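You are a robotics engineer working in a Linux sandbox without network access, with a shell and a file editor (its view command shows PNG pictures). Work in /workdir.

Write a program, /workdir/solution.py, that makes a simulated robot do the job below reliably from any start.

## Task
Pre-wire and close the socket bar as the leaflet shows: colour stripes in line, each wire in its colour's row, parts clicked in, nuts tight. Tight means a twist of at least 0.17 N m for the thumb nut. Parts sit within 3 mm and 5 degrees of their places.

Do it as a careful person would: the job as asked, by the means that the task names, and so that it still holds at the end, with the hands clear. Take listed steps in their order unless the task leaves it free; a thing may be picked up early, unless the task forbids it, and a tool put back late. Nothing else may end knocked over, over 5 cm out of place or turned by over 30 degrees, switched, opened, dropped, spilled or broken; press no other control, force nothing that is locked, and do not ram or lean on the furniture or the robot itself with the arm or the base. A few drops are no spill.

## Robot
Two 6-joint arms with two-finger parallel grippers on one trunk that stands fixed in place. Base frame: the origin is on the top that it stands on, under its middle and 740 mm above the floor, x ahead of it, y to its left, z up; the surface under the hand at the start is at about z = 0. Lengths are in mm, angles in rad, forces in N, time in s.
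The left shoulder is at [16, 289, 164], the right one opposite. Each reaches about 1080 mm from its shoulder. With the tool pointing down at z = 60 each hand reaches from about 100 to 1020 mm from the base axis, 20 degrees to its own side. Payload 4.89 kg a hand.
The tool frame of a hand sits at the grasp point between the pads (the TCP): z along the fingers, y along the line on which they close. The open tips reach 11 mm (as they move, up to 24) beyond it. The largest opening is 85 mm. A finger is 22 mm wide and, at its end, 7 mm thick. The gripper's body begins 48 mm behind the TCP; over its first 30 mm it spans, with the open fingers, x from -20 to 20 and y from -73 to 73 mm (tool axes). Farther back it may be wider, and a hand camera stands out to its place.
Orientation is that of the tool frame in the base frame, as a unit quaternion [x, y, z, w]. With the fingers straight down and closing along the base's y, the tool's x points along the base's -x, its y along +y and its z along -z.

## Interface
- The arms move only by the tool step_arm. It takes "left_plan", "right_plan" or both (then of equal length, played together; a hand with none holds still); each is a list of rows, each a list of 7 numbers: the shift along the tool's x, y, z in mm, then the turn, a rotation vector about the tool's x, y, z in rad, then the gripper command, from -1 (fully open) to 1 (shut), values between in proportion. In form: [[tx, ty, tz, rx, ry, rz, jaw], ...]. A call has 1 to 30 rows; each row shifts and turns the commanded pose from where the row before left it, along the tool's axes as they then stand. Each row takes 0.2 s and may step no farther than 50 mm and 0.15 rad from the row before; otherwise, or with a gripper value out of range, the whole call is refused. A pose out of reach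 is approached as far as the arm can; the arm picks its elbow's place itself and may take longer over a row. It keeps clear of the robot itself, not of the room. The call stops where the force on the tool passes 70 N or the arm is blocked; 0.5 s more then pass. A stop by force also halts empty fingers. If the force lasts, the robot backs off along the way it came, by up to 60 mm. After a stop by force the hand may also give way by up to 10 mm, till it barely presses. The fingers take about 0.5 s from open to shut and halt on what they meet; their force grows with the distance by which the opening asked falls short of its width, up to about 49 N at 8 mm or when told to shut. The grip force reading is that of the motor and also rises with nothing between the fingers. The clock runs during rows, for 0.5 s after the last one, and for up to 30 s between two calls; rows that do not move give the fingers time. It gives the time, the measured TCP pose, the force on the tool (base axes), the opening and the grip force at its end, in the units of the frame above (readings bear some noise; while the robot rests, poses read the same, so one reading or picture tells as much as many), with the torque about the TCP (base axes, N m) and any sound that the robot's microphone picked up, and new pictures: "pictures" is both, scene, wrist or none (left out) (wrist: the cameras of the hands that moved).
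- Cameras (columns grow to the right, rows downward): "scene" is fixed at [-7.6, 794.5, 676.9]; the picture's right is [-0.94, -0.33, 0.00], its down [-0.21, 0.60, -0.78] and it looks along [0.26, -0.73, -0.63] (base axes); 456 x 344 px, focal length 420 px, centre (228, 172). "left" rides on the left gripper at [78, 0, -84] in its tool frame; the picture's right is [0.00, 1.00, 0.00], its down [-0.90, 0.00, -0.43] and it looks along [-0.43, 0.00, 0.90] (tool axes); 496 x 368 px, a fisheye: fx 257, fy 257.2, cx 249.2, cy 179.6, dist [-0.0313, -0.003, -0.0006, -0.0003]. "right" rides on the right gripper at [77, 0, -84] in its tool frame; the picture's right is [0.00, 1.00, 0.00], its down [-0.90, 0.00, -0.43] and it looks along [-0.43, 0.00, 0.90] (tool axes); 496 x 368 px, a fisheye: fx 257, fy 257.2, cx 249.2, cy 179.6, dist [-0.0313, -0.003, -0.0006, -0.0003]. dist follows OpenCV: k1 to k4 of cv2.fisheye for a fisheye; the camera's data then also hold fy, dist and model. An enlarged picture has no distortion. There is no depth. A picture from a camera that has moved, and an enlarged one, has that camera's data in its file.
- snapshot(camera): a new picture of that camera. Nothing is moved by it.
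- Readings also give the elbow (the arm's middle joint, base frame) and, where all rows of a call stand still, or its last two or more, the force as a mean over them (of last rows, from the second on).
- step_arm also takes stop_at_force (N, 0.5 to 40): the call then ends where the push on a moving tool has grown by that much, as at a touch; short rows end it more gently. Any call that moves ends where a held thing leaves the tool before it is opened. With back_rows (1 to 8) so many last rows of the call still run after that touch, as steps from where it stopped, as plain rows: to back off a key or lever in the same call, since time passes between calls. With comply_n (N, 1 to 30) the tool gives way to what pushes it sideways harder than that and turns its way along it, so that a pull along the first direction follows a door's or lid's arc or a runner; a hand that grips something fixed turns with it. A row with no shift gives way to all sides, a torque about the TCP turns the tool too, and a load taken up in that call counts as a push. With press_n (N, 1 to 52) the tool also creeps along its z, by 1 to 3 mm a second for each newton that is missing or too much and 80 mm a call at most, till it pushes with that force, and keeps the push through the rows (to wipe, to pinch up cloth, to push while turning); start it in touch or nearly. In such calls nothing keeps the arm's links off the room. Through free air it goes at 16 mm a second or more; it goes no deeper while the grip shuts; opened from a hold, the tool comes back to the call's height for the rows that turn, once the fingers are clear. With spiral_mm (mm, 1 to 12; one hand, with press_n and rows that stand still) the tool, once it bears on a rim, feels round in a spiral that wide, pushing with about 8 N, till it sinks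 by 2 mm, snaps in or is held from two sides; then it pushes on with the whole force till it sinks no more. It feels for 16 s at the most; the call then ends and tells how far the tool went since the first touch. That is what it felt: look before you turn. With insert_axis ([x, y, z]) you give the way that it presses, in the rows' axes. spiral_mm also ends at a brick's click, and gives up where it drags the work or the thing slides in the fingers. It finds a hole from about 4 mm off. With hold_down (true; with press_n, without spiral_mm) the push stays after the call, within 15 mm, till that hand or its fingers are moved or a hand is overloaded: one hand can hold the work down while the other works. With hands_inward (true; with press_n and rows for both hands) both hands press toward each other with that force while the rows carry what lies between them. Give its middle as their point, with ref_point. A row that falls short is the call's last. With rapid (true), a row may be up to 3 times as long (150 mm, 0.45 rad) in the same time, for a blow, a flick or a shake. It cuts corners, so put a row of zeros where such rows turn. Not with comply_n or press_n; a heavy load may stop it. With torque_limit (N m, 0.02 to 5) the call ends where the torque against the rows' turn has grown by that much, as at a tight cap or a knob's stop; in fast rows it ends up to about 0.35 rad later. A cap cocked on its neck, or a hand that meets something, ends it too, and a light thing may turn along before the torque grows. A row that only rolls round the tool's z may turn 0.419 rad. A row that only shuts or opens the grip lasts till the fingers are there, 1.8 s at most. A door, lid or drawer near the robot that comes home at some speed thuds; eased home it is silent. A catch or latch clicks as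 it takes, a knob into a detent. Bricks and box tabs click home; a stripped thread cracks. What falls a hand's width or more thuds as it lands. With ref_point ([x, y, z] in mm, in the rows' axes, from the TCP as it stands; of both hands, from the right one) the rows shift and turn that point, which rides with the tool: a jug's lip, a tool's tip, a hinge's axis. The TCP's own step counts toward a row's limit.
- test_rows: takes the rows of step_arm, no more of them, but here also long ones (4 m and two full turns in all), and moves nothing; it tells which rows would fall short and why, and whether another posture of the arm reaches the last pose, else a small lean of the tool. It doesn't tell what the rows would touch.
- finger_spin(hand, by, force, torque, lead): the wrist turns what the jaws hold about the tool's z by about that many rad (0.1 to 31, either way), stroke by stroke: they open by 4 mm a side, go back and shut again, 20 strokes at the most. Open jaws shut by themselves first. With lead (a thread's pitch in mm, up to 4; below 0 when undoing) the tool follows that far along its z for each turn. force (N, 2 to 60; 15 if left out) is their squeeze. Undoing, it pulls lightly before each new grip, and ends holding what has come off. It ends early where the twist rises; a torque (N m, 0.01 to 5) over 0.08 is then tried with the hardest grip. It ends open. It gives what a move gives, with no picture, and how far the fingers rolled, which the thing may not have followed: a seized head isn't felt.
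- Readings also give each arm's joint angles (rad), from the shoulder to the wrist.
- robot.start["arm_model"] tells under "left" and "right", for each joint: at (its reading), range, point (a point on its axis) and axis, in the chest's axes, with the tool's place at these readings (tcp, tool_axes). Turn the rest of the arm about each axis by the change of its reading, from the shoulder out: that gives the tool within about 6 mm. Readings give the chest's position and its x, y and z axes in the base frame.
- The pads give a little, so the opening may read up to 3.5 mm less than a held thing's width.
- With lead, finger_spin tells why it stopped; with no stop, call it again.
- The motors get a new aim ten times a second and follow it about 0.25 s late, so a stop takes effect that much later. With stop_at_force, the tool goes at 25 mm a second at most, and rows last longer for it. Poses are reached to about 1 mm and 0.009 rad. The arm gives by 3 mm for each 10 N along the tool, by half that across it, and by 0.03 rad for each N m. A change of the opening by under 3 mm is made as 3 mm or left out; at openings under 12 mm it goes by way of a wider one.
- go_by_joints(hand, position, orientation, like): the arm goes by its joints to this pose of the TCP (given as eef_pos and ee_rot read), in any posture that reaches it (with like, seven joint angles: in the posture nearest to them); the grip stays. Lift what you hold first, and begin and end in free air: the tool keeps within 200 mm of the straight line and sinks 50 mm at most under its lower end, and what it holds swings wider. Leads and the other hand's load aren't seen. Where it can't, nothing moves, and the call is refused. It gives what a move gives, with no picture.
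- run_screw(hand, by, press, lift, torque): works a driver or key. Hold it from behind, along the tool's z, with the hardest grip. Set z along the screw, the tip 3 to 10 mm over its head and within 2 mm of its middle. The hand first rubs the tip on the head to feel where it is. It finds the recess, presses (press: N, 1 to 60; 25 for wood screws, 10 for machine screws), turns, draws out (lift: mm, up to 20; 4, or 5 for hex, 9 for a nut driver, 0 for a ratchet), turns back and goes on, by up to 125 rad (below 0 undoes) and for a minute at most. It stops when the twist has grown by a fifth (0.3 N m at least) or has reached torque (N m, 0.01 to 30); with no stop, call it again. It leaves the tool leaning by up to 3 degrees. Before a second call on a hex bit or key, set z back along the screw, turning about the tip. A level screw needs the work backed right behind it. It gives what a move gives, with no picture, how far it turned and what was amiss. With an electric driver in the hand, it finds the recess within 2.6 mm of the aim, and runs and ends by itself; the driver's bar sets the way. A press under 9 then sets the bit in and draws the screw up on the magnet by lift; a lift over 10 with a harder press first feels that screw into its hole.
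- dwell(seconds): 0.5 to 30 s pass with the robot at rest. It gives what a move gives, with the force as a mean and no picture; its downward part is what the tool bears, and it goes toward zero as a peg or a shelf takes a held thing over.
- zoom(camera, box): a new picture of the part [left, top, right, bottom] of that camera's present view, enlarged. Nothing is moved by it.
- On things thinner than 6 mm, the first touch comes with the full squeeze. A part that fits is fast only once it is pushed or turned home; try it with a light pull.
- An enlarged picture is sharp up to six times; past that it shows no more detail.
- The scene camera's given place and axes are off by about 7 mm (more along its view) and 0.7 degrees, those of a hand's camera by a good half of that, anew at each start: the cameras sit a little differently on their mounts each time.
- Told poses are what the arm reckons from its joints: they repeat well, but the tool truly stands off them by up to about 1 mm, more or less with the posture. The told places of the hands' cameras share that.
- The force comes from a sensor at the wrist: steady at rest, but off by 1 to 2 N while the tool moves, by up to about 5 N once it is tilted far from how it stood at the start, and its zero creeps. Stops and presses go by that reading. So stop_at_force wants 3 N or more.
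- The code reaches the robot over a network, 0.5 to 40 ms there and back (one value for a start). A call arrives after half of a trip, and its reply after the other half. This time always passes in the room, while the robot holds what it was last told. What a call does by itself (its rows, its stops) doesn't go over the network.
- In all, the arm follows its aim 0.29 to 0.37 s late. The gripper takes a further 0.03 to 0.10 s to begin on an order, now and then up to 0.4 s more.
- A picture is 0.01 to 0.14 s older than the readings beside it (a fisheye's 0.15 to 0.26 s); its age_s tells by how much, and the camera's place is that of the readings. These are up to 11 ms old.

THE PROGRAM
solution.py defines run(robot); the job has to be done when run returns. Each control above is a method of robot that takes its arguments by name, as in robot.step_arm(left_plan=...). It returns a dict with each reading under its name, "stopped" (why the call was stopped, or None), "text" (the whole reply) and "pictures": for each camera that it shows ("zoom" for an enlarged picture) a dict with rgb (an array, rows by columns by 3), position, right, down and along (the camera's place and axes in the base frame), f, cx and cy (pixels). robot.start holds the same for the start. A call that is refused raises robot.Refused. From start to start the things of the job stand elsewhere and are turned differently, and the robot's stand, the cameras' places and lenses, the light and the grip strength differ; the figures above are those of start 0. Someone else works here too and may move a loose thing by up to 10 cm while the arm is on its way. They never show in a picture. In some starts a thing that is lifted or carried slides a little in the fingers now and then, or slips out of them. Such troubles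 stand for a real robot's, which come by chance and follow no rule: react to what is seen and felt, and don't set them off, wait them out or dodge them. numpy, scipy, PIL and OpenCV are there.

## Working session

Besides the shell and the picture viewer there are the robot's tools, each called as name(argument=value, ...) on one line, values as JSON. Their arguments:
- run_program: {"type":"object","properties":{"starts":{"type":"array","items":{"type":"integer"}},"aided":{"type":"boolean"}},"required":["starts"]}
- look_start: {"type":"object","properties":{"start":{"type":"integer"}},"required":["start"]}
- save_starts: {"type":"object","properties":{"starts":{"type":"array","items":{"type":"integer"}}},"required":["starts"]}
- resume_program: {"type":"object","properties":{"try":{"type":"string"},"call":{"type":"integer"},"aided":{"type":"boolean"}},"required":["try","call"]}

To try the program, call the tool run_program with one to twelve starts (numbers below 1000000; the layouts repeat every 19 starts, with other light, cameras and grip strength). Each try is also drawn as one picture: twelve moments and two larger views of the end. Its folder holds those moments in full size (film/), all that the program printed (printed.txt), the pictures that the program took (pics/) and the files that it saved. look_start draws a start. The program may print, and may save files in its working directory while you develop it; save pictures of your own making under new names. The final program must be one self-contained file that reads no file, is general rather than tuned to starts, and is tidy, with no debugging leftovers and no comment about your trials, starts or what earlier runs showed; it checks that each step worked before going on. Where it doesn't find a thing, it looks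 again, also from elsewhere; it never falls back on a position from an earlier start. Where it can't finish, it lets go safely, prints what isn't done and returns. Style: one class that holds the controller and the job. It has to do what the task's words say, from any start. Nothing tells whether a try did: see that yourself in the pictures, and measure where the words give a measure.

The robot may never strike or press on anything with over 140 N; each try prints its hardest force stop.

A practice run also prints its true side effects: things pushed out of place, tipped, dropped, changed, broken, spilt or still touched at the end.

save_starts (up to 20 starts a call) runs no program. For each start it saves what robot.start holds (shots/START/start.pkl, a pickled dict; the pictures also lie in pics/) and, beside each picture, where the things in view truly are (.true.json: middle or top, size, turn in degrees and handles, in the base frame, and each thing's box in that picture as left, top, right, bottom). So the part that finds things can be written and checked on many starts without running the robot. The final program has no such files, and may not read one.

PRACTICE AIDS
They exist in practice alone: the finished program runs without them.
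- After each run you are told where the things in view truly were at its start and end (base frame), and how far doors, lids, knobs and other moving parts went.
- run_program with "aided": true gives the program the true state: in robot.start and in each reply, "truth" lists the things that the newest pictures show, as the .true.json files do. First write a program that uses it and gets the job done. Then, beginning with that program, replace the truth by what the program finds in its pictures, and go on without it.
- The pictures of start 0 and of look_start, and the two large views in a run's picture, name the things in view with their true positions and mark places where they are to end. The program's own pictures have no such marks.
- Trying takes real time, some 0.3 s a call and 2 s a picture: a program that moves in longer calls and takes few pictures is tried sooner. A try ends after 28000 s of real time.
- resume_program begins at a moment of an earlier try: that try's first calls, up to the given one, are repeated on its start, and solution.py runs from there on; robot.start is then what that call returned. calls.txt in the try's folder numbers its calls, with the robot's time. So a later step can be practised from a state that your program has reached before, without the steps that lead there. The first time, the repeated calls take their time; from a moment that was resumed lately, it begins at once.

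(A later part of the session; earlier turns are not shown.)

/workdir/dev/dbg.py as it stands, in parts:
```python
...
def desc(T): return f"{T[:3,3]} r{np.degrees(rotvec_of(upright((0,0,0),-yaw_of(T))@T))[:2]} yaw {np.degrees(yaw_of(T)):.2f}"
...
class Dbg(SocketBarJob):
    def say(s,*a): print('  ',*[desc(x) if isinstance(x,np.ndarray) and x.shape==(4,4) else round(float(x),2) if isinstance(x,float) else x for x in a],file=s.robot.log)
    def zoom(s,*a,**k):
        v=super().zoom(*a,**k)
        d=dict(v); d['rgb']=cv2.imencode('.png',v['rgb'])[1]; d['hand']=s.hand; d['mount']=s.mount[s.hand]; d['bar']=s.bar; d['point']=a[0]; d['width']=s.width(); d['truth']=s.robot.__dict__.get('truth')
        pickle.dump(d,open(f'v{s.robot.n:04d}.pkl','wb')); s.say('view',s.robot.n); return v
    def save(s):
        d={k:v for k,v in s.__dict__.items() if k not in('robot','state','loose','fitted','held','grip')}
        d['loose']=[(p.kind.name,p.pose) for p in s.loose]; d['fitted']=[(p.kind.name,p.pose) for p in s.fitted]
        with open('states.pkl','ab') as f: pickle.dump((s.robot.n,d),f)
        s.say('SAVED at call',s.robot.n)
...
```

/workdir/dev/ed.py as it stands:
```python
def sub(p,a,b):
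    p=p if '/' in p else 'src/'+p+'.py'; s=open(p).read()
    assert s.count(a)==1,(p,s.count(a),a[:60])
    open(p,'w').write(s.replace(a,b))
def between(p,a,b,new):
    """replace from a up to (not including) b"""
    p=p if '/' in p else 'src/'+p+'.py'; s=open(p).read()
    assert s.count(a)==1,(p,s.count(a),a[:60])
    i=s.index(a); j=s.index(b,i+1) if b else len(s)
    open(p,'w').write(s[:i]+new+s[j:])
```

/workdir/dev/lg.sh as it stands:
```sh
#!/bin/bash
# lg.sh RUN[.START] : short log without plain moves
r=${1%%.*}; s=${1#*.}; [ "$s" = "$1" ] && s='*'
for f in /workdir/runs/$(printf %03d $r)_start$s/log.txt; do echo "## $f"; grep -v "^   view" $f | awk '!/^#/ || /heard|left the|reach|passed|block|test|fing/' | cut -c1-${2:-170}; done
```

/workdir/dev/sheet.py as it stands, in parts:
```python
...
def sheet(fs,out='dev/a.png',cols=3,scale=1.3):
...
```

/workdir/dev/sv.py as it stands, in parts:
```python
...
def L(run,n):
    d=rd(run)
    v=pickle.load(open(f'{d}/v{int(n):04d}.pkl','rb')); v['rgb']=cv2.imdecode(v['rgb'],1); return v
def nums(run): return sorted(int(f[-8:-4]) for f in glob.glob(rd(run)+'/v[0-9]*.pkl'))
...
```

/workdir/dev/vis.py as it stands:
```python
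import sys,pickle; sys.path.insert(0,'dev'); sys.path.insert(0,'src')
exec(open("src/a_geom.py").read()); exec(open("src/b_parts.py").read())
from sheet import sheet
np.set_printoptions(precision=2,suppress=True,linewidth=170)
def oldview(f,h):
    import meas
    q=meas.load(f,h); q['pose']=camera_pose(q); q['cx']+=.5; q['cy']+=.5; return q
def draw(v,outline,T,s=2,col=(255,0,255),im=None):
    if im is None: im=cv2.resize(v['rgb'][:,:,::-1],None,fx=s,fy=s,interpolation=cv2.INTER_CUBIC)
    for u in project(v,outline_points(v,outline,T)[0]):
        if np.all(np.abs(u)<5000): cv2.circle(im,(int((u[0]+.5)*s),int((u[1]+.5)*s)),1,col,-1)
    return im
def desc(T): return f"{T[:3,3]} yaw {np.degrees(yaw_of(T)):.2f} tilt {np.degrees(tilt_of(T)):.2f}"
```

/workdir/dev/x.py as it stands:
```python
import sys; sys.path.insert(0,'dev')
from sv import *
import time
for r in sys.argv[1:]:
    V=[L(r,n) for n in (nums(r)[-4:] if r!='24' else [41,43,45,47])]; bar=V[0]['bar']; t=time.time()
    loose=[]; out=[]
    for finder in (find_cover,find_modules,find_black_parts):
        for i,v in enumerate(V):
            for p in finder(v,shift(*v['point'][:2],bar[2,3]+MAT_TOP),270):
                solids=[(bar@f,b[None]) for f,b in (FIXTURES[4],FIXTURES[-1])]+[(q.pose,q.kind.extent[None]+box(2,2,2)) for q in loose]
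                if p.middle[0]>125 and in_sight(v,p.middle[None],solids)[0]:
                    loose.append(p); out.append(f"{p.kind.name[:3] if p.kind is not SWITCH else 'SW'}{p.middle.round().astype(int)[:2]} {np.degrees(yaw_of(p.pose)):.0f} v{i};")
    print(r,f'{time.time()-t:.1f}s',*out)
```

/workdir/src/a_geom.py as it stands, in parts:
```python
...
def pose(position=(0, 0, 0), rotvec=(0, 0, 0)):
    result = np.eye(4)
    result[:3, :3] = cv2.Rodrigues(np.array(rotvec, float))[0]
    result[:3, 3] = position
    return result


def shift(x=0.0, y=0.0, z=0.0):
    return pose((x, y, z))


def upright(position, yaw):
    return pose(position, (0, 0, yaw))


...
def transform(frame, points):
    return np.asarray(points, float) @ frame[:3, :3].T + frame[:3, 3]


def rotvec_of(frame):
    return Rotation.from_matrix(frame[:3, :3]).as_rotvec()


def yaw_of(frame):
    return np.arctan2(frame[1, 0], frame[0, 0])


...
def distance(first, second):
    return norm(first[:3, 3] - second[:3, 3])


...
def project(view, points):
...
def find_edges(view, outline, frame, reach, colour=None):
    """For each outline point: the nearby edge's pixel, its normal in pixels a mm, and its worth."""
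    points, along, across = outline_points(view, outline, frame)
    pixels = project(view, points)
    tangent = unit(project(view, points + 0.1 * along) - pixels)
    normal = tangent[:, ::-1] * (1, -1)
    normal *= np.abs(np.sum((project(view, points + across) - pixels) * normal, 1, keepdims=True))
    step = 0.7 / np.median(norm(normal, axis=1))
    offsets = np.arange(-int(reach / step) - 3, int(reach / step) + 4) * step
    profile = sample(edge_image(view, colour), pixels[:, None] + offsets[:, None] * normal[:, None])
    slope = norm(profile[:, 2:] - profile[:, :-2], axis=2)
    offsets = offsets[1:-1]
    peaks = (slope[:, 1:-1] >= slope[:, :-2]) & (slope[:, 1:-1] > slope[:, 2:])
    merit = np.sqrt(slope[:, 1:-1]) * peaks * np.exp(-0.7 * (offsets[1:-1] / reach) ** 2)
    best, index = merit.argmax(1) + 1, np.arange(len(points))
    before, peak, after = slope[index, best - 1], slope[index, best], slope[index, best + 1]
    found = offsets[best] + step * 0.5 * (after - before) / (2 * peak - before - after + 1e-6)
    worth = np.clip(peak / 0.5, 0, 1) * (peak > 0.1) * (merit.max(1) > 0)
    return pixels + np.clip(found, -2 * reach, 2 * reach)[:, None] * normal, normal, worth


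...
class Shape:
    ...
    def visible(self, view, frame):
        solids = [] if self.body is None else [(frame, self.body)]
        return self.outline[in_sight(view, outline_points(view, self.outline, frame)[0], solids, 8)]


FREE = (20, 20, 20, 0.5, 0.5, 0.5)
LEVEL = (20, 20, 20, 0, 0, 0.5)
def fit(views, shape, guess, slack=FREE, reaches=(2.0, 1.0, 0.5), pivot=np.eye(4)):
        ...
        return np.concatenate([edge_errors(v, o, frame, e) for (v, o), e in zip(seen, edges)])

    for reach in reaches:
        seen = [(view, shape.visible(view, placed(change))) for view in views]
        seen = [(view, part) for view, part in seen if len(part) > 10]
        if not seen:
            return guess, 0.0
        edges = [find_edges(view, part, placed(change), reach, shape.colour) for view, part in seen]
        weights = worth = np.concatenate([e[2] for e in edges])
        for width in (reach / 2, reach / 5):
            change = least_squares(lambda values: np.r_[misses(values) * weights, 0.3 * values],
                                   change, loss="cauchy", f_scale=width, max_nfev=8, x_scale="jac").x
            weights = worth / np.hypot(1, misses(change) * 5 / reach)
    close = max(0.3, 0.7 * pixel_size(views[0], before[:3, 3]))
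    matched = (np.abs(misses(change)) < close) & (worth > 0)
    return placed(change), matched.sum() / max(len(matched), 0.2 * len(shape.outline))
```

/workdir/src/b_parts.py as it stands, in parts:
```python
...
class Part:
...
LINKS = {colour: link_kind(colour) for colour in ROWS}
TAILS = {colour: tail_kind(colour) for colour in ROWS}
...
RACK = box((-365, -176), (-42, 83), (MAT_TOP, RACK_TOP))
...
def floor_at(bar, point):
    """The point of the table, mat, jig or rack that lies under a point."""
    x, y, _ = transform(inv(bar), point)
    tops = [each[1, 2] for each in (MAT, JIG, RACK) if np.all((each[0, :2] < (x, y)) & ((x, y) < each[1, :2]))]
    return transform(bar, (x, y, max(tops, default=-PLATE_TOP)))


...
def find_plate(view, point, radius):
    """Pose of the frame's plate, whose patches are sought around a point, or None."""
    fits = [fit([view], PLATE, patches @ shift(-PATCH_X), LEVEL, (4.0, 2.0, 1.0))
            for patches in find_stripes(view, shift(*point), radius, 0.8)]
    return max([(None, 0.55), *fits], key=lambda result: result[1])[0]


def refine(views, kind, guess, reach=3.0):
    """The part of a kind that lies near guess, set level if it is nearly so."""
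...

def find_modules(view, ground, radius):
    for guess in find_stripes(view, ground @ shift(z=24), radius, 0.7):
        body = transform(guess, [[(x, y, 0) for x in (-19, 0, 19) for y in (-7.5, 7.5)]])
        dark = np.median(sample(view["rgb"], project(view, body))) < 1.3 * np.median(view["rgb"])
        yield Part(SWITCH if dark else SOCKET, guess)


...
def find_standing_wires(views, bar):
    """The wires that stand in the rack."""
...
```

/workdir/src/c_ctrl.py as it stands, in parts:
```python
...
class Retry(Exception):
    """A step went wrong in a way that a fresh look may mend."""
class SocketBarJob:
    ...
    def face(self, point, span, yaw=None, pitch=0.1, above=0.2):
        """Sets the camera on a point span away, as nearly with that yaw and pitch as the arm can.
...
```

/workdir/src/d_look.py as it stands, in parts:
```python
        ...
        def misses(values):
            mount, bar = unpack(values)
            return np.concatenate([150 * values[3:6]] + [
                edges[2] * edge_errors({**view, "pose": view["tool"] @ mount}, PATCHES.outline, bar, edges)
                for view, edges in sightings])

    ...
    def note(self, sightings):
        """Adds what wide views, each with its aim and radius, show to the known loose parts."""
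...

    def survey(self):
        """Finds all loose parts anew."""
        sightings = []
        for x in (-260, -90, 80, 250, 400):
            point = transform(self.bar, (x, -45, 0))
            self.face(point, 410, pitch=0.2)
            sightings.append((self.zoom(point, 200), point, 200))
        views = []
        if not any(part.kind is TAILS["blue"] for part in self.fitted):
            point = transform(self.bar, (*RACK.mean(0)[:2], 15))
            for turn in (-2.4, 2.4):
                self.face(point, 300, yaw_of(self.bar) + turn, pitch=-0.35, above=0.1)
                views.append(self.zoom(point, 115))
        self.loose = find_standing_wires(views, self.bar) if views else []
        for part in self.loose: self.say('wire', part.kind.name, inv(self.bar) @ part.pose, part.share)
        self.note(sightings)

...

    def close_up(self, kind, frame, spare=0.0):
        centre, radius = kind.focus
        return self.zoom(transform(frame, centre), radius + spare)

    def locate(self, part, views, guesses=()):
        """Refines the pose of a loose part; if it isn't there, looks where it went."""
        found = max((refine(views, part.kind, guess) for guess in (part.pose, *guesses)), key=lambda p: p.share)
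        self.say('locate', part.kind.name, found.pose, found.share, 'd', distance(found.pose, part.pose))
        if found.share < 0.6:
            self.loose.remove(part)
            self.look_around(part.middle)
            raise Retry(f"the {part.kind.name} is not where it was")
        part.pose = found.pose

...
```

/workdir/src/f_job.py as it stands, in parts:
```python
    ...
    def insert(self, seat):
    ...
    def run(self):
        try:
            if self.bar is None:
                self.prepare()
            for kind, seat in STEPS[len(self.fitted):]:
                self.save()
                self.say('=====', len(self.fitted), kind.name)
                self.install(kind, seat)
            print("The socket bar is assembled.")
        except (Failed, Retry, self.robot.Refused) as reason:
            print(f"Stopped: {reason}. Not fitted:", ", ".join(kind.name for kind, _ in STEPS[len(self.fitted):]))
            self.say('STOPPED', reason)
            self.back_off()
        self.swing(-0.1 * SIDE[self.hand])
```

```bash
cd /workdir && dev/lg.sh 28 200 | grep -v noted
```

```text
## /workdir/runs/028_start0/log.txt
   cal left 7 [-4.16  6.96  5.18  0.25  0.21  0.01] 0.07 [299.91 -29.96  21.16] r[0. 0.] yaw 90.19
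   cal right 7 [-0.8  -1.09 -2.11  0.36  0.22  0.19] 0.13 [300.62 -30.16  20.67] r[0. 0.] yaw 89.92
   wire green link [-255.48   18.99  -13.2 ] r[-0.8   0.05] yaw 0.03 0.91
   wire green link [-309.62   19.11  -13.52] r[-0.41  0.06] yaw -0.04 0.88
   wire green link [-201.46   18.66  -12.81] r[-1.68  0.02] yaw -0.04 0.91
   wire green tail [-351.98   18.68  -13.68] r[-3.73  2.67] yaw -0.06 0.93
   wire red link [-255.63   64.18  -13.21] r[-0.67 -0.01] yaw -0.09 0.95
   wire red link [-201.62   63.88  -12.93] r[-1.34  0.01] yaw 0.01 0.91
   wire red link [-309.68   64.1   -13.39] r[-0.86 -0.01] yaw 0.01 0.96
   wire red tail [-352.06   64.11  -13.55] r[-3.04  2.77] yaw -0.07 1.0
   wire blue link [-309.69  -25.97  -13.25] r[-0.79  0.06] yaw -0.03 0.93
   wire blue link [-255.52  -25.93  -12.99] r[-0.87  0.  ] yaw -0.10 0.91
   wire blue link [-201.35  -26.08  -12.75] r[-1.34 -0.06] yaw -0.10 0.89
   wire blue tail [-352.04  -26.16  -13.23] r[-3.48  3.06] yaw -0.08 1.0
   SAVED at call 51
   ===== 0 switch module
   plan switch module right stops 0 cost 0.86 w 45 lean 0.0 0.0 [-0.    0.   10.12] [72.   0.  14.4] r[0. 0.] yaw 0.00
   locate switch module [216.59 264.44  34.13] r[0. 0.] yaw -157.13 1.0 d 2.38
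   plan switch module right stops 0 cost 0.86 w 45 lean 0.0 0.0 [-0.    0.   10.12] [72.   0.  14.4] r[0. 0.] yaw 0.00
   locate switch module [216.46 264.46  34.17] r[0. 0.] yaw -157.12 1.0 d 0.14
   bar [-0.    0.59  1.5 ] r[0. 0.] yaw -0.01 0.95
   held [-0.25 -0.07  0.79] r[ 0.06 -0.04] yaw 0.01 0.97
   lowered 2.81 lag [0.99 1.78] off [ 0.11 -0.28]
#68 161s step r [300.3, 43.2, 44.7] y89.8 t0.2 F[-1.3, -3.2, 12.7] o44.8 g48.8   heard: snap
   released -1.29 clicked True
   check [-0.42  0.08 -1.35] r[0. 0.] yaw -0.21 0.97
   SAVED at call 72
   ===== 1 socket module
   plan socket module right stops 0 cost 0.7 w 45 lean 0.0 0.0 [-0.    0.   10.12] [24.   0.  14.4] r[0. 0.] yaw 0.00
   locate socket module [206.3  388.19  25.44] r[0. 0.] yaw 32.57 1.0 d 7.64
#76 test right hand would fall short: row 6 (row 6: the arm would meet the robot's body; short by 5.0 mm and 0.0 rad; another posture of the arm reaches the last pose)
#77 test right hand would fall short: row 6 (row 6: the arm would meet the robot's body; short by 6.0 mm and 0.0 rad; another posture of the arm reaches the last pose)
   plan socket module right stops 0 cost 1.15 w 45 lean 0.0 0.0 [-0.    0.   12.62] [24.   0.  14.4] r[0. 0.] yaw 0.00
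   locate socket module [206.48 387.85  26.59] r[0. 0.] yaw 32.56 0.99 d 1.21
   bar [-0.    0.18 -0.88] r[0. 0.] yaw 0.35 0.74
   held [-0.69 -0.17  1.36] r[0.05 0.29] yaw -0.05 0.99
   lowered 3.74 lag [ 0.12 -0.51] off [ 0.38 -0.19]
#90 189s step r [300.2, -6.6, 49.3] y90.2 t0.4 F[0.4, -2.5, 14.3] o44.8 g48.9   heard: snap
   released -1.36 clicked True
   check [-0.36 -0.19 -1.08] r[0. 0.] yaw -0.31 1.0
   SAVED at call 94
   ===== 2 socket module
   plan socket module right stops 0 cost 0.78 w 45 lean 0.0 0.0 [-0.    0.   10.12] [-24.    0.   14.4] r[0. 0.] yaw 0.00
   locate socket module [324.51 246.53  33.67] r[0. 0.] yaw 139.20 1.0 d 1.62
   plan socket module right stops 0 cost 0.78 w 45 lean 0.0 0.0 [-0.    0.   10.12] [-24.    0.   14.4] r[0. 0.] yaw 0.00
   locate socket module [324.39 246.38  34.28] r[0. 0.] yaw 139.19 1.0 d 0.63
   bar [ 0.03  0.71 -0.  ] r[0. 0.] yaw -0.30 0.67
   held [-0.6  -0.17  1.29] r[0.17 0.35] yaw -0.17 0.99
   lowered 3.6 lag [1.06 0.19] off [0.34 0.01]
#110 216s step r [299.5, -54.0, 45.6] y89.8 t0.1 F[-0.3, -2.2, 13.2] o44.8 g48.8   heard: snap
   released -1.0 clicked True
   check [-0.55  0.08 -0.79] r[0. 0.] yaw -0.03 1.0
   SAVED at call 114
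   ===== 3 socket module
   plan socket module right stops 0 cost 0.81 w 45 lean 0.0 0.0 [ 0.   -0.   10.12] [-72.    0.   14.4] r[0. 0.] yaw 0.00
   locate socket module [199.7   77.37  33.69] r[0. 0.] yaw -92.39 1.0 d 1.99
   plan socket module right stops 0 cost 0.81 w 45 lean 0.0 0.0 [ 0.   -0.   10.12] [-72.    0.   14.4] r[0. 0.] yaw 0.00
   locate socket module [199.39  77.31  34.49] r[0. 0.] yaw -92.41 1.0 d 0.86
   bar [-1.34  0.15 -0.  ] r[0. 0.] yaw 0.03 0.72
   held [-0.52 -0.13  1.14] r[0.04 0.45] yaw -0.04 1.0
   lowered 4.27 lag [0.11 0.11] off [-0.01 -0.01]
#131 248s step r [299.4, -102.4, 46.0] y-90.3 t0.2 F[-3.0, -5.0, 23.2] o44.8 g48.5   heard: snap
   released -1.44 clicked True
   check [ 0.54 -0.26 -1.08] r[0. 0.] yaw -0.28 1.0
```

```bash
cd /workdir && PYTHONPATH=dev python3 - <<'EOP'
from ed import *
between('a_geom',"        weights = worth = np.concatenate","    close = max(",'''        worth = np.concatenate([e[2] for e in edges])
        for widths in reach * np.geomspace(0.8, 0.25, 8).reshape(2, 4):
            errors, step = misses(change), np.zeros(6)
            slopes = np.column_stack([misses(change + nudge) - errors for nudge in 1e-3 * np.eye(6)]) * 1e3
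            for width in widths:
                weights = EVIDENCE / len(worth) * worth / (1 + ((errors + slopes @ step) / width) ** 2) ** 2
                weighted = slopes.T * weights
                step = -np.linalg.solve(weighted @ slopes + np.eye(6), weighted @ errors + change)
            change = change + step
''')
sub('a_geom',"FREE = (20,","EVIDENCE = 600.0\nFREE = (20,")
sub('f_job','''            print("The socket bar is assembled.")''','''            self.save()
            print("The socket bar is assembled.")''')
EOP
cat > dev/y.py <<'EOP'
import sys; sys.path.insert(0,'dev')
from sv import *
import time
V=[L(28,n) for n in (49,51)]; bar=V[0]['bar']; t=time.time()
for p in find_standing_wires(V,bar): print(p.kind.name,desc(inv(bar)@p.pose),round(p.share,2))
print(time.time()-t, nums(28))
v=L(28,5); print(desc(find_plate(v,v['point'],280)))
EOP
python3 dev/y.py; python3 dev/x.py 24 25.21 25.30 25.32; ./mk res 28 114 13
```

```text
green link [-255.37   18.76  -12.89] yaw -0.01 tilt 1.43 0.81
green link [-309.42   18.98  -13.13] yaw 0.13 tilt 0.79 0.85
green link [-201.37   18.47  -12.64] yaw -0.02 tilt 2.07 0.86
green tail [-351.91   18.76  -12.56] yaw -0.10 tilt 4.81 0.65
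red link [-255.6    64.22  -13.05] yaw -0.01 tilt 0.51 0.95
red link [-201.61   63.73  -12.84] yaw 0.03 tilt 1.61 0.9
red link [-309.64   64.13  -13.21] yaw 0.08 tilt 0.76 0.94
red tail [-351.76   64.24  -12.65] yaw -0.05 tilt 3.85 0.96
blue link [-309.64  -25.77  -13.  ] yaw -0.17 tilt 0.66 0.9
blue link [-255.5   -25.77  -12.91] yaw -0.09 tilt 0.63 0.86
blue link [-201.34  -25.81  -12.73] yaw -0.03 tilt 0.81 0.88
blue tail [-351.91  -26.06  -12.66] yaw -0.07 tilt 4.49 0.97
0.6494410037994385 [5, 7, 9, 11, 13, 15, 17, 19, 24, 26, 28, 30, 32, 34, 36, 39, 41, 43, 45, 47, 49, 51, 55, 58, 64, 65, 72, 75, 80, 86, 87, 94, 97, 100, 106, 107, 114, 117, 120, 126, 127, 135]
[297.93 -25.03  14.88] yaw 90.19 tilt 0.00
24 5.1s bac[421 112] -95 v2; soc[222 268] -133 v1; SW[312 375] -58 v2; soc[216 439] -83 v3; soc[343 465] 81 v3; thu[ 428 -271] -99 v0; thu[499 173] 171 v2; cab[441 283] -91 v2;
25.21 5.4s bac[390  40] 91 v2; soc[179  34] 19 v1; SW[258 221] 179 v2; soc[271 342] -125 v2; soc[185 412] -166 v3; thu[ 345 -343] -150 v0; thu[326 -87] -71 v1; cab[391 234] -89 v2;
25.30 5.6s bac[439 140] 91 v1; soc[335 356] 94 v2; soc[218 366] -68 v2; soc[340 470] -95 v2; SW[265 478] 67 v3; thu[ 461 -219] -98 v0; thu[393 -37] -61 v0; cab[440 335] -89 v2;
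25.32 5.3s bac[413  89] -104 v2; soc[210 242] -132 v1; SW[251 441] 92 v3; soc[260 514] -122 v3; soc[351 551] -74 v3; thu[ 438 -157] -86 v0; thu[356 -89] -82 v0; cab[406 341] 148 v2;
built
```

resume_program(try="028_start0", call=114)

```text
start 0: the program ran to its end; ended at 458 s after 147 calls; force stops 0; side effects: none; picture: runs/029_start0/film.png
truly, at the start (base frame, mm): back cover middle [469.0, 19.0, 28.0], turned -87.0 degrees; switch module middle [216.0, 264.0, 21.0], turned 23.0 degrees; socket module middle [199.0, 77.0, 21.0], turned 88.0 degrees; socket module middle [324.0, 246.0, 21.0], turned -41.0 degrees; socket module middle [206.0, 388.0, 13.0], turned -147.0 degrees; green link wire middle [280.0, -232.0, 24.0], turned -90.0 degrees; green link wire middle [280.0, -286.0, 24.0], turned -90.0 degrees; green link wire middle [280.0, -340.0, 24.0], turned -90.0 degrees; blue link wire middle [325.0, -232.0, 24.0], turned -90.0 degrees; blue link wire middle [325.0, -286.0, 24.0], turned -90.0 degrees; blue link wire middle [325.0, -340.0, 24.0], turned -90.0 degrees; red link wire middle [235.0, -232.0, 24.0], turned -90.0 degrees; red link wire middle [235.0, -286.0, 24.0], turned -90.0 degrees; red link wire middle [235.0, -340.0, 24.0], turned -90.0 degrees; red tail wire middle [233.0, -380.0, 45.0], turned -90.0 degrees; green tail wire middle [278.0, -380.0, 45.0], turned -90.0 degrees
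truly, at the end (base frame, mm): back cover middle [468.0, 19.0, 28.0], turned -87.0 degrees; switch module middle [298.0, 41.0, 22.0], turned -90.0 degrees; socket module middle [298.0, -103.0, 22.0], turned -90.0 degrees; socket module middle [298.0, -55.0, 22.0], turned -90.0 degrees; socket module middle [298.0, -7.0, 22.0], turned -90.0 degrees; green link wire middle [278.0, -232.0, 24.0], turned -90.0 degrees; green link wire middle [298.0, 17.0, 41.0], turned -91.0 degrees; green link wire middle [278.0, -340.0, 24.0], turned -90.0 degrees; blue link wire middle [323.0, -232.0, 24.0], turned -90.0 degrees; blue link wire middle [323.0, -286.0, 24.0], turned -90.0 degrees; blue link wire middle [313.0, -79.0, 41.0], turned -90.0 degrees; red link wire middle [233.0, -232.0, 24.0], turned -90.0 degrees; red link wire middle [283.0, -31.0, 41.0], turned -90.0 degrees; red link wire middle [233.0, -340.0, 24.0], turned -90.0 degrees; red tail wire middle [231.0, -380.0, 45.0], turned -90.0 degrees; green tail wire middle [275.0, -380.0, 45.0], turned -90.0 degrees
Trying again: the green link is not where it was.
Trying again: the red link is not where it was.
Trying again: the blue link is not where it was.
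Trying again: the blue link is not where it was.
Trying again: the blue link is not where it was.
Stopped: the green link can't be gripped where it lies. Not fitted: green link, red link, blue link, green link, red link, blue link
```

```bash
cd /workdir && dev/lg.sh 29 200 | grep -v noted
```

```text
## /workdir/runs/029_start0/log.txt
   SAVED at call 114
   ===== 3 socket module
   plan socket module right stops 0 cost 0.81 w 45 lean 0.0 0.0 [ 0.   -0.   10.12] [-72.    0.   14.4] r[0. 0.] yaw 0.00
   locate socket module [199.69  77.41  33.69] r[0. 0.] yaw -92.40 1.0 d 1.97
   plan socket module right stops 0 cost 0.81 w 45 lean 0.0 0.0 [ 0.   -0.   10.12] [-72.    0.   14.4] r[0. 0.] yaw 0.00
   locate socket module [199.42  77.33  34.31] r[0. 0.] yaw -92.42 1.0 d 0.68
   bar [-0.99  0.53 -0.  ] r[0. 0.] yaw 0.02 0.73
   held [-0.21 -0.1   0.42] r[0.01 0.08] yaw -0.03 0.98
   lowered 4.71 lag [ 0.22 -0.05] off [ 0.58 -0.05]
#130 246s step r [299.3, -103.2, 46.1] y-90.3 t0.4 F[-0.5, -2.2, 16.2] o44.8 g49.3   heard: snap
   released -0.39 clicked True
   check [-0.38 -0.31 -0.95] r[0. 0.] yaw -0.33 1.0
   SAVED at call 134
   ===== 4 green link
   plan green link left stops 0 cost 4.91 w 3.3 lean 0.01 0.0 [-3.5   0.   40.12] [48.   0.   4.9] r[0. 0.] yaw 0.00
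   locate green link [ 278.19 -339.68    7.11] r[7.77 0.05] yaw 90.09 0.62 d 2.86
   plan green link left stops 0 cost 4.84 w 3.3 lean 0.14 0.0 [-3.5   0.   40.12] [48.   0.   4.9] r[0. 0.] yaw 0.00
   locate green link [ 278.33 -339.6     7.16] r[6.87 0.04] yaw 90.19 0.54 d 0.17
   RETRY the green link is not where it was
   plan green link left stops 0 cost 0.25 w 27.3 lean 0.01 0.0 [-0.    0.   39.81] [48.   0.   4.9] r[0. 0.] yaw 0.00
   locate green link [ 281.04 -285.17    7.46] r[-4.2   0.09] yaw 90.75 0.89 d 0.49
   plan green link left stops 0 cost 0.55 w 27.3 lean 0.07 0.0 [-0.    0.   39.81] [48.   0.   4.9] r[0. 0.] yaw 0.00
   locate green link [ 281.09 -285.59    7.35] r[-4.28  0.06] yaw 90.56 0.86 d 0.43
   bar [ 0.67  1.02 -0.01] r[0. 0.] yaw 0.10 1.0
   held [0.38 0.47 0.2 ] r[-0.04  0.  ] yaw -0.04 0.83
   lowered -0.29 lag [-1.17 -0.42] off [0.67 0.12]
#163 305s step l [299.8, 17.4, 64.7] y0.0 t0.2 F[-3.0, 4.1, 15.9] o27.6 g48.6   heard: snap
   released -1.59 clicked True
   check [-0.12  0.13 -0.01] r[-0.22  0.  ] yaw -0.29 0.95
   SAVED at call 167
   ===== 5 red link
   plan red link left stops 0 cost 3.54 w 3.3 lean 0.02 0.0 [-3.5   0.   40.12] [ 0.  15.   4.9] r[0. 0.] yaw 0.00
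   locate red link [ 233.24 -339.4     7.23] r[ 7.57 -0.02] yaw 90.14 0.65 d 2.84
   plan red link left stops 0 cost 4.72 w 3.3 lean 0.13 0.0 [-3.5   0.   40.12] [ 0.  15.   4.9] r[0. 0.] yaw 0.00
   locate red link [ 233.25 -339.37    7.43] r[ 6.93 -0.03] yaw 90.20 0.59 d 0.2
   RETRY the red link is not where it was
#177 325s step l [242.3, -346.8, 338.4] y-67.4 t5.1 F[0.4, 1.1, -1.0] o25.2 g0.0   left hand out of reach, approached as far as the arm can: row 4 (row 4: joint 3 at its end (1 is at the shoulder); sh
   plan red link left stops 0 cost 0.26 w 27.3 lean 0.01 0.0 [-0.    0.   39.81] [ 0.  15.   4.9] r[0. 0.] yaw 0.00
   locate red link [ 234.98 -285.07    7.47] r[-2.16  0.  ] yaw 90.28 0.83 d 1.25
   plan red link left stops 0 cost 0.39 w 27.3 lean 0.04 0.0 [-0.    0.   39.81] [ 0.  15.   4.9] r[0. 0.] yaw 0.00
   locate red link [ 235.1  -285.53    7.34] r[-2.37 -0.01] yaw 90.23 0.85 d 0.49
   bar [ 0.15 -0.12 -0.01] r[0. 0.] yaw 0.10 1.0
   held [0.17 0.39 0.26] r[ 0.01 -0.03] yaw -0.11 0.9
   lowered -0.26 lag [ 0.45 -0.61] off [ 0.05 -0.19]
#193 347s step l [282.2, -30.6, 64.7] y0.1 t0.3 F[0.2, 5.4, 15.8] o27.6 g48.7   heard: snap
   released -1.45 clicked True
   check [ 0.12  0.51 -0.02] r[0.38 0.  ] yaw 0.05 0.91
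   SAVED at call 197
   ===== 6 blue link
   plan blue link left stops 0 cost 3.54 w 3.3 lean 0.01 0.0 [-3.5   0.   40.12] [-48.  -15.    4.9] r[0. 0.] yaw 0.00
   locate blue link [ 323.04 -339.29    7.35] r[7.24 0.06] yaw 90.05 0.64 d 3.15
   plan blue link left stops 0 cost 4.59 w 3.3 lean 0.13 0.0 [-3.5   0.   40.12] [-48.  -15.    4.9] r[0. 0.] yaw 0.00
   locate blue link [ 323.47 -339.31    7.06] r[6.69 0.01] yaw 90.40 0.55 d 0.52
   RETRY the blue link is not where it was
   plan blue link left stops 0 cost 0.27 w 27.3 lean 0.02 0.0 [-0.    0.   39.81] [-48.  -15.    4.9] r[0. 0.] yaw 0.00
   locate blue link [ 323.43 -285.26    7.64] r[ 6.53 -0.02] yaw 90.17 0.49 d 2.78
   RETRY the blue link is not where it was
   plan blue link left stops 0 cost 0.3 w 27.3 lean 0.02 0.0 [-0.    0.   39.81] [-48.  -15.    4.9] r[0. 0.] yaw 0.00
   locate blue link [ 323.22 -231.07    7.84] r[ 6.52 -0.07] yaw 90.18 0.46 d 3.22
   RETRY the blue link is not where it was
   wire green link [-308.88   18.2   -12.92] r[-4.57 -0.  ] yaw 0.02 0.78
   wire green link [-201.39   17.99  -13.1 ] r[-3.92 -0.  ] yaw -0.09 0.86
   wire green tail [-351.05   18.21  -12.63] r[-4.14  2.79] yaw -0.06 0.63
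   wire red link [-309.08   63.18  -12.91] r[-4.68  0.  ] yaw 0.02 0.9
   wire red link [-201.52   62.96  -13.  ] r[-3.91  0.01] yaw 0.13 0.89
   wire red tail [-351.04   63.39  -12.62] r[-4.22  2.59] yaw -0.05 0.99
   wire blue link [-255.5   -26.6   -13.12] r[-4.51 -0.01] yaw -0.38 0.88
   wire blue link [-309.47  -26.56  -13.1 ] r[-4.28  0.01] yaw -0.27 0.84
   wire blue link [-201.38  -25.6   -13.3 ] r[-2.61  0.  ] yaw -0.16 0.85
   wire blue tail [-351.33  -26.4   -12.52] r[-3.88  3.3 ] yaw -0.10 0.99
   plan blue link left stops 0 cost 3.84 w 3.3 lean 0.07 0.0 [-3.5   0.   40.12] [-48.  -15.    4.9] r[0. 0.] yaw 0.00
   locate blue link [ 325.   -339.15    8.1 ] r[-4.1   0.02] yaw 90.26 0.92 d 0.71
   plan blue link left stops 0 cost 3.83 w 3.3 lean 0.07 0.0 [-3.5   0.   40.12] [-48.  -15.    4.9] r[0. 0.] yaw 0.00
   locate blue link [ 325.08 -339.17    8.  ] r[-4.13  0.01] yaw 90.20 0.9 d 0.12
   bar [ 0.23  0.38 -0.01] r[0. 0.] yaw 0.07 0.97
   held [0.29 0.42 0.08] r[-0.04  0.01] yaw 0.15 0.83
   lowered 0.06 lag [ 0.79 -0.12] off [ 0.31 -0.28]
#251 440s step l [312.6, -82.0, 64.8] y-89.8 t0.3 F[0.4, 4.8, 16.2] o3.6 g44.3   heard: snap
   released -0.63 clicked True
   check [0.35 0.39 0.02] r[0.57 0.01] yaw -0.08 0.87
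   SAVED at call 255
   ===== 7 green link
   locate green link [ 279.59 -338.51    8.23] r[-5.39  0.06] yaw 90.88 0.77 d 1.32
   STOPPED the green link can't be gripped where it lies
```

```bash
cd /workdir && ls runs | tail -3 && grep -n "view\|locate\|=====" runs/029_start0/log.txt | cut -c1-90 | sed -n 8,50p | tr '\n' ';' | cut -c1-2500; python3 dev/sv.py 29 4 0.7 139-167
```

```text
027_start0
028_start0
029_start0
28:   view 134;31:   ===== 4 green link;37:   view 140;38:   locate green link [ 278.19 -339.68    7.11] r[7.77 0.05] yaw 90.09 0.62 d 2.86;41:   view 143;42:   locate green link [ 278.33 -339.6     7.16] r[6.87 0.04] yaw 90.19 0.54 d 0.17;44:   view 145;50:   view 150;51:   locate green link [ 281.04 -285.17    7.46] r[-4.2   0.09] yaw 90.75 0.89 d 0.49;54:   view 153;55:   locate green link [ 281.09 -285.59    7.35] r[-4.28  0.06] yaw 90.56 0.86 d 0.43;61:   view 159;63:   view 160;73:   view 167;76:   ===== 5 red link;79:   view 170;80:   locate red link [ 233.24 -339.4     7.23] r[ 7.57 -0.02] yaw 90.14 0.65 d 2.84;83:   view 173;84:   locate red link [ 233.25 -339.37    7.43] r[ 6.93 -0.03] yaw 90.20 0.59 d 0.2;86:   view 175;92:   view 180;93:   locate red link [ 234.98 -285.07    7.47] r[-2.16  0.  ] yaw 90.28 0.83 d 1.25;96:   view 183;97:   locate red link [ 235.1  -285.53    7.34] r[-2.37 -0.01] yaw 90.23 0.85 d 0.49;103:   view 189;105:   view 190;115:   view 197;118:   ===== 6 blue link;121:   view 200;122:   locate blue link [ 323.04 -339.29    7.35] r[7.24 0.06] yaw 90.05 0.64 d 3.15;125:   view 203;126:   locate blue link [ 323.47 -339.31    7.06] r[6.69 0.01] yaw 90.40 0.55 d 0.52;128:   view 205;135:   view 210;136:   locate blue link [ 323.43 -285.26    7.64] r[ 6.53 -0.02] yaw 90.17 0.49 d 2.78;138:   view 212;144:   view 217;145:   locate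 blue link [ 323.22 -231.07    7.84] r[ 6.52 -0.07] yaw 90.18 0.46 d 3.22;147:   view 219;152:   view 223;154:   view 225;156:   view 227;158:   view 229;
```

View /workdir/dev/a.png

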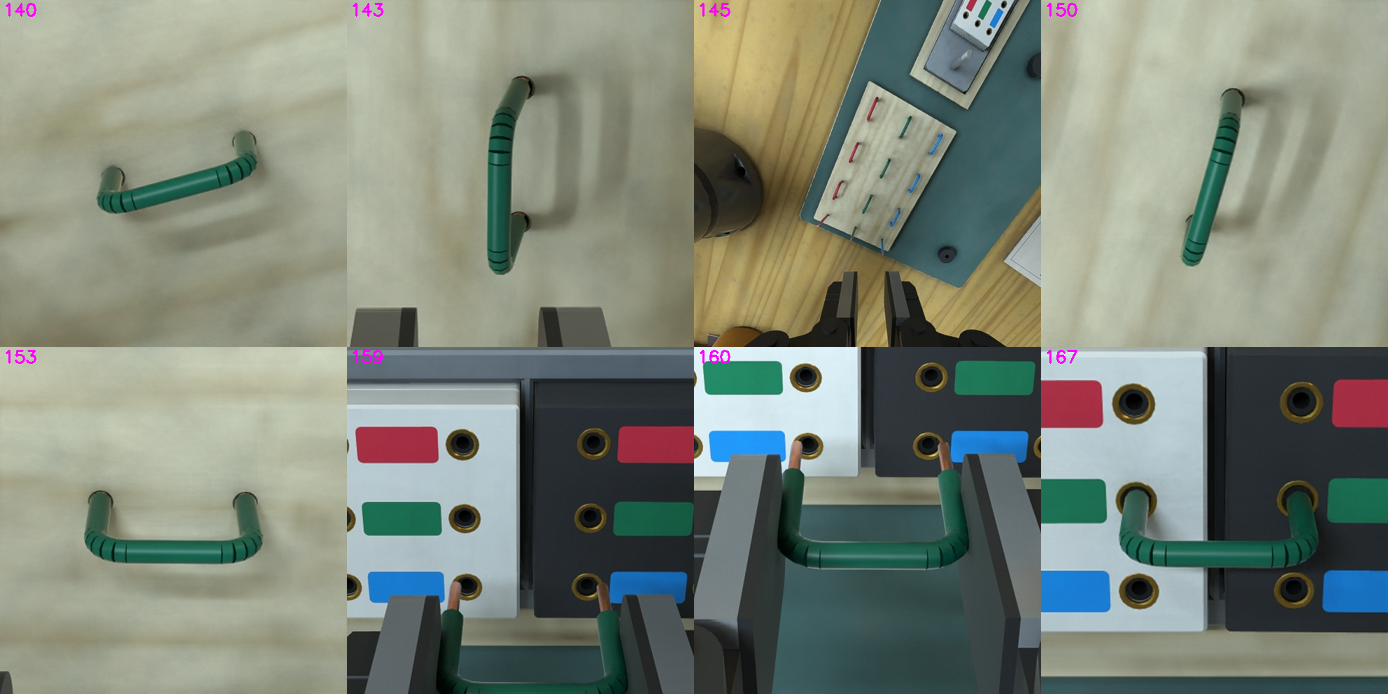

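```bash
cd /workdir && cat > dev/y.py <<'EOP'
import sys; sys.path.insert(0,'dev')
from sv import *
ims=[]
for ns,c,p in (((140,143),'green',(278.3,-339.6,7.2)),((200,203),'blue',(323.3,-339.3,7.2)),((210,),'blue',(323.4,-285.3,7.5)),((217,),'blue',(323.2,-231,7.8))):
    V=[L(29,n) for n in ns]
    k=LINKS[c]
    g=upright(p,np.pi/2)@pose(rotvec=(0.12,0,0))
    P=refine(V,k,g); print(desc(P.pose),P.share)
    for v in V: ims.append(draw(v,k.shape.visible(v,P.pose),P.pose,s=1))
sheet(ims,cols=3,scale=1)
EOP
python3 dev/y.py
```

```text
[ 278.3  -339.58    7.28] yaw 90.17 tilt 7.01 0.5250836120401338
[ 323.44 -339.28    6.98] yaw 90.39 tilt 6.77 0.5652173913043478
[ 323.31 -284.95    7.51] yaw 90.15 tilt 6.82 0.5103448275862069
[ 323.08 -231.08    7.82] yaw 90.27 tilt 6.82 0.45517241379310347
```

View /workdir/dev/a.png

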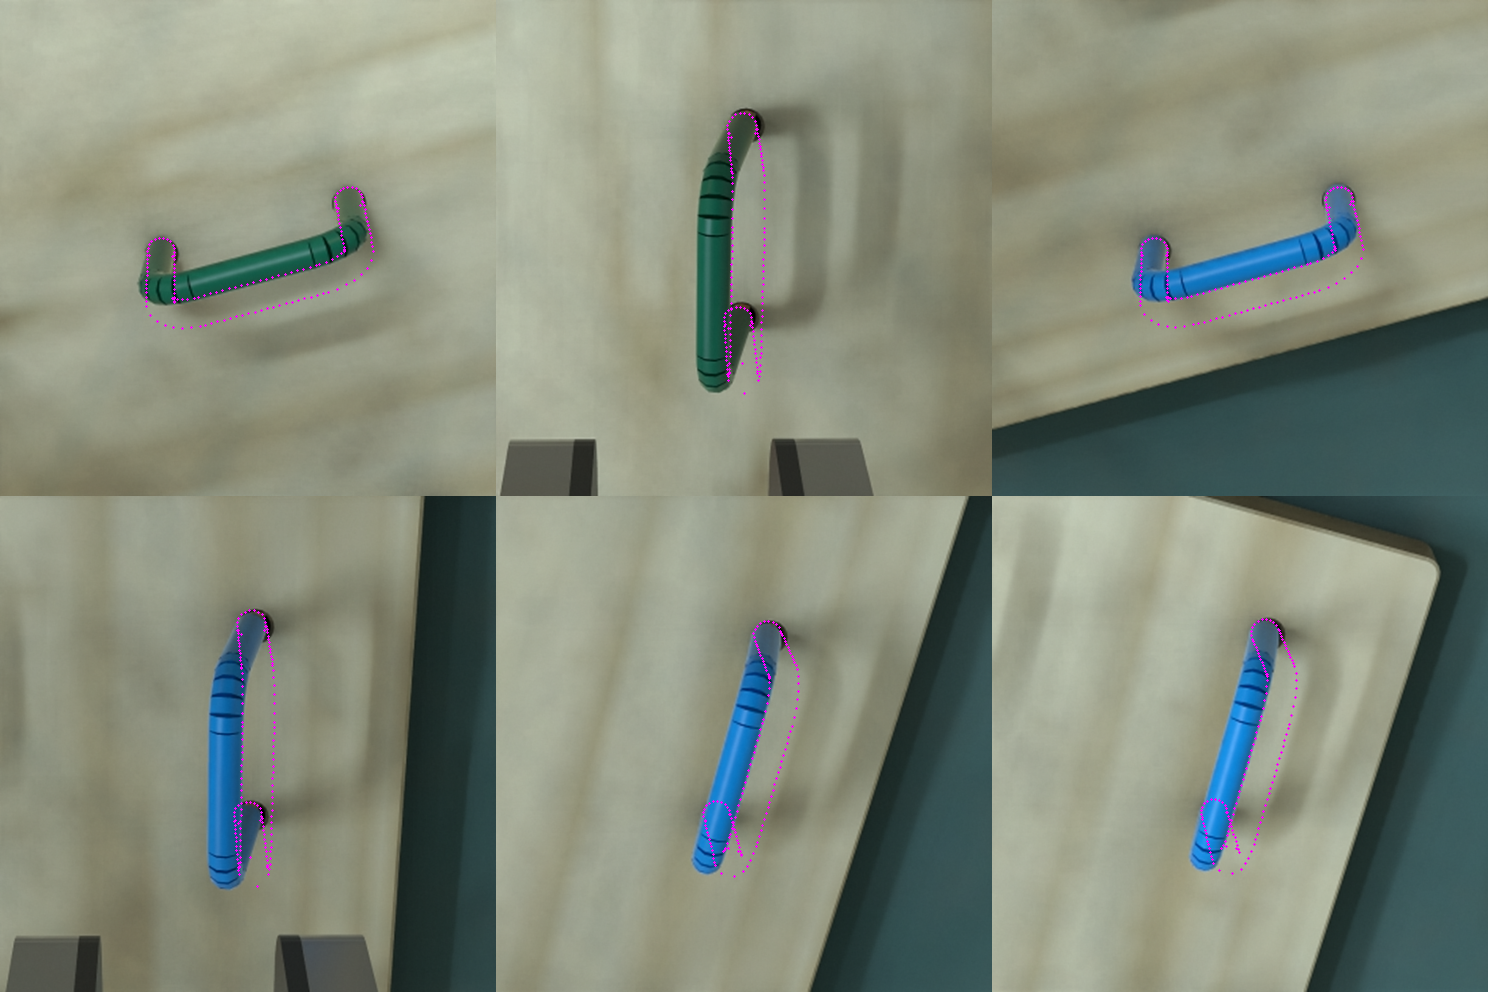

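```bash
cd /workdir && PYTHONPATH=dev python3 - <<'EOP'
from ed import *
sub('a_geom',"    normal *= np.abs(np.sum((project(view, points + across) - pixels) * normal, 1, keepdims=True))\n",
"    normal *= np.sum((project(view, points + across) - pixels) * normal, 1, keepdims=True)\n")
sub('a_geom',"""    slope = norm(profile[:, 2:] - profile[:, :-2], axis=2)
""","""    rise = profile[:, 2:] - profile[:, :-2]
    slope = norm(rise, axis=2)
    if colour:
        slope *= rise[..., 3] * np.sign(outline[:, 6:]) < 0.05
""")
EOP
cat > dev/y.py <<'EOP'
import sys; sys.path.insert(0,'dev')
from sv import *
ims=[]
for ns,c,p in (((140,143),'green',(278.3,-339.6,7.2)),((200,203),'blue',(323.3,-339.3,7.2)),((210,),'blue',(323.4,-285.3,7.5)),((217,),'blue',(323.2,-231,7.8))):
    V=[L(29,n) for n in ns]
    k=LINKS[c]
    for lean in (0.12,0,-.1):
      for dx in (-2,0,3):
        g=upright(np.add(p,(dx,0,0.5)),np.pi/2)@pose(rotvec=(lean,0,0))
        P=refine(V,k,g); print(P.pose[:3,3],np.degrees(rotvec_of(upright((0,0,0),-np.pi/2)@P.pose))[0].round(1),round(P.share,2),end=' | ')
      print()
    for v in V: ims.append(draw(v,k.shape.visible(v,P.pose),P.pose,s=1))
sheet(ims,cols=3,scale=1)
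V=[L(28,n) for n in (49,51)]; bar=V[0]['bar']
for p in find_standing_wires(V,bar): print(p.kind.name,desc(inv(bar)@p.pose),round(p.share,2))
EOP
python3 dev/y.py
```

```text
[ 280.03 -339.53    7.46] -3.4 0.89 | [ 280.06 -339.51    7.55] -3.5 0.89 | [ 281.71 -340.32    7.65] 4.0 0.27 | 
[ 275.75 -339.16    7.71] 5.1 0.67 | [ 280.17 -339.48    7.63] -3.7 0.9 | [ 280.21 -339.47    7.63] -3.8 0.9 | 
[ 277.14 -338.2     8.02] -2.6 0.38 | [ 280.23 -339.46    7.7 ] -3.9 0.9 | [ 280.27 -339.46    7.61] -3.9 0.9 | 
[ 325.36 -339.41    6.85] -4.2 0.91 | [ 325.45 -339.41    6.96] -4.4 0.92 | [ 325.56 -340.07    7.84] 15.0 0.22 | 
[ 325.46 -339.41    7.09] -4.4 0.92 | [ 325.5  -339.42    7.09] -4.5 0.89 | [ 325.6  -339.42    7.11] -4.7 0.89 | 
[ 323.39 -338.59    8.01] -4.7 0.48 | [ 325.57 -339.43    7.26] -4.7 0.88 | [ 325.6  -339.42    7.06] -4.7 0.9 | 
[ 325.1  -284.96    7.59] -3.6 0.88 | [ 325.11 -285.      7.82] -3.7 0.86 | [ 324.65 -287.57    8.23] 11.9 0.28 | 
[ 325.12 -284.75    8.03] -3.8 0.86 | [ 325.16 -284.74    8.02] -3.9 0.87 | [ 325.18 -284.74    8.02] -3.9 0.87 | 
[ 321.82 -284.32    8.04] -2.1 0.43 | [ 325.17 -284.8     8.2 ] -3.9 0.89 | [ 325.21 -284.78    7.9 ] -4.0 0.85 | 
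[ 324.93 -230.94    7.9 ] -3.7 0.86 | [ 324.92 -230.88    8.13] -3.7 0.85 | [ 323.44 -232.85    8.65] 13.9 0.33 | 
[ 324.93 -230.84    8.34] -3.8 0.85 | [ 324.94 -230.85    8.33] -3.9 0.85 | [ 324.96 -230.91    8.32] -3.9 0.87 | 
[ 321.64 -230.02    8.34] -2.1 0.43 | [ 324.96 -230.78    8.5 ] -4.0 0.86 | [ 325.02 -230.87    8.21] -4.0 0.86 | 
green link [-255.37   18.8   -12.93] yaw 0.00 tilt 1.30 0.8
green link [-309.42   19.06  -13.2 ] yaw 0.14 tilt 0.51 0.88
green link [-201.37   18.45  -12.64] yaw -0.03 tilt 2.11 0.84
green tail [-351.91   18.76  -12.56] yaw -0.10 tilt 4.81 0.65
red link [-255.59   64.22  -13.05] yaw -0.01 tilt 0.51 0.94
red link [-201.62   63.73  -12.84] yaw 0.03 tilt 1.62 0.91
red link [-309.63   64.13  -13.21] yaw 0.08 tilt 0.75 0.95
red tail [-351.76   64.24  -12.65] yaw -0.05 tilt 3.85 0.96
blue link [-309.64  -25.81  -13.02] yaw -0.14 tilt 0.75 0.9
blue link [-255.47  -25.88  -12.91] yaw -0.03 tilt 0.86 0.86
blue link [-201.34  -25.83  -12.72] yaw -0.02 tilt 0.83 0.87
blue tail [-351.91  -26.06  -12.66] yaw -0.07 tilt 4.49 0.97
```

```bash
cd /workdir && PYTHONPATH=dev python3 - <<'EOP'
from ed import *
sub('b_parts',"def find_modules(",'''def search(views, kind, guesses):
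    """The part of a kind that best fits the views, at one of the guesses or beside the first."""
    beside = [shift(4 * np.cos(a), 4 * np.sin(a)) @ guesses[0] for a in np.arange(6) * np.pi / 3]
    best = Part(kind, guesses[0], 0.0)
    for guess in [*guesses, *beside]:
        if best.share < 0.82:
            best = max(best, refine(views, kind, guess), key=lambda part: part.share)
    return best


def find_modules(''')
between('d_look',"    def survey(self):","    def close_up(",'''    def survey_rack(self):
        """Finds the wires in the rack anew."""
        point, views = transform(self.bar, (*RACK.mean(0)[:2], 15)), []
        for turn in (-2.4, 2.4):
            self.face(point, 300, yaw_of(self.bar) + turn, pitch=-0.35, above=0.1)
            views.append(self.zoom(point, 115))
        self.loose = [part for part in self.loose if not part.kind.shape.colour]
        self.loose += find_standing_wires(views, self.bar)
        for part in self.loose: part.kind.shape.colour and self.say('wire', part.kind.name, inv(self.bar) @ part.pose, part.share)

    def survey(self):
        """Finds all loose parts anew."""
        sightings, self.loose = [], []
        for x in (400, 250, 80, -90, -260):
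            point = transform(self.bar, (x, -45, 0))
            self.face(point, 410, pitch=0.2)
            sightings.append((self.zoom(point, 200), point, 200))
        if not any(part.kind is TAILS["blue"] for part in self.fitted):
            self.survey_rack()
        self.note(sightings)

    def look_around(self, point):
        """Finds the loose parts around a point anew, but for the wires."""
        point = floor_at(self.bar, point)
        self.face(point, 350, pitch=0.2)
        self.loose = [part for part in self.loose if part.kind.shape.colour or norm(part.middle - point) > 110]
        self.note([(self.zoom(point, 180), point, 180)])

''')
between('d_look',"        found = max((refine(views","        part.pose = found.pose",'''        found = search(views, part.kind, [part.pose, *guesses])
        self.say('locate', part.kind.name, found.pose, found.share, 'd', distance(found.pose, part.pose))
        if found.share < 0.65:
            self.loose.remove(part)
            if part.kind.shape.colour:
                self.survey_rack()
            else:
                self.look_around(part.middle)
            raise Retry(f"the {part.kind.name} is not where it was")
''')
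EOP
./mk res 29 134
```

```text
built
```

resume_program(try="029_start0", call=134)

```text
start 0: the program ran to its end; ended at 749 s after 310 calls; force stops 0; side effects: none; picture: runs/030_start0/film.png
truly, at the start (base frame, mm): back cover middle [469.0, 19.0, 28.0], turned -87.0 degrees; switch module middle [216.0, 264.0, 21.0], turned 23.0 degrees; socket module middle [199.0, 77.0, 21.0], turned 88.0 degrees; socket module middle [324.0, 246.0, 21.0], turned -41.0 degrees; socket module middle [206.0, 388.0, 13.0], turned -147.0 degrees; green link wire middle [280.0, -232.0, 24.0], turned -90.0 degrees; green link wire middle [280.0, -286.0, 24.0], turned -90.0 degrees; green link wire middle [280.0, -340.0, 24.0], turned -90.0 degrees; blue link wire middle [325.0, -232.0, 24.0], turned -90.0 degrees; blue link wire middle [325.0, -286.0, 24.0], turned -90.0 degrees; blue link wire middle [325.0, -340.0, 24.0], turned -90.0 degrees; red link wire middle [235.0, -232.0, 24.0], turned -90.0 degrees; red link wire middle [235.0, -286.0, 24.0], turned -90.0 degrees; red link wire middle [235.0, -340.0, 24.0], turned -90.0 degrees; red tail wire middle [233.0, -380.0, 45.0], turned -90.0 degrees; green tail wire middle [278.0, -380.0, 45.0], turned -90.0 degrees
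truly, at the end (base frame, mm): back cover middle [299.0, -30.0, 41.0], turned -90.0 degrees; switch module middle [299.0, 42.0, 22.0], turned -90.0 degrees; socket module middle [299.0, -102.0, 22.0], turned -90.0 degrees; socket module middle [299.0, -54.0, 22.0], turned -90.0 degrees; socket module middle [299.0, -6.0, 22.0], turned -90.0 degrees; red tail wire middle [283.0, 54.0, 64.0], turned -22.0 degrees; green tail wire middle [300.0, 53.0, 64.0], turned -170.0 degrees; blue tail wire middle [313.0, 54.0, 63.0], turned -39.0 degrees; cable bush middle [310.0, 54.0, 67.0], turned 88.0 degrees; thumb nut middle [390.0, -105.0, 16.0], turned -53.0 degrees; thumb nut middle [429.0, -360.0, 16.0], turned 100.0 degrees; socket bar board middle [345.0, -29.0, 9.0], turned -90.0 degrees; socket bar frame middle [299.0, -30.0, 41.0], turned -90.0 degrees
Trying again: the cable bush slipped out of the fingers.
Stopped: no cable bush is in sight. Not fitted: cable bush, thumb nut, thumb nut
```

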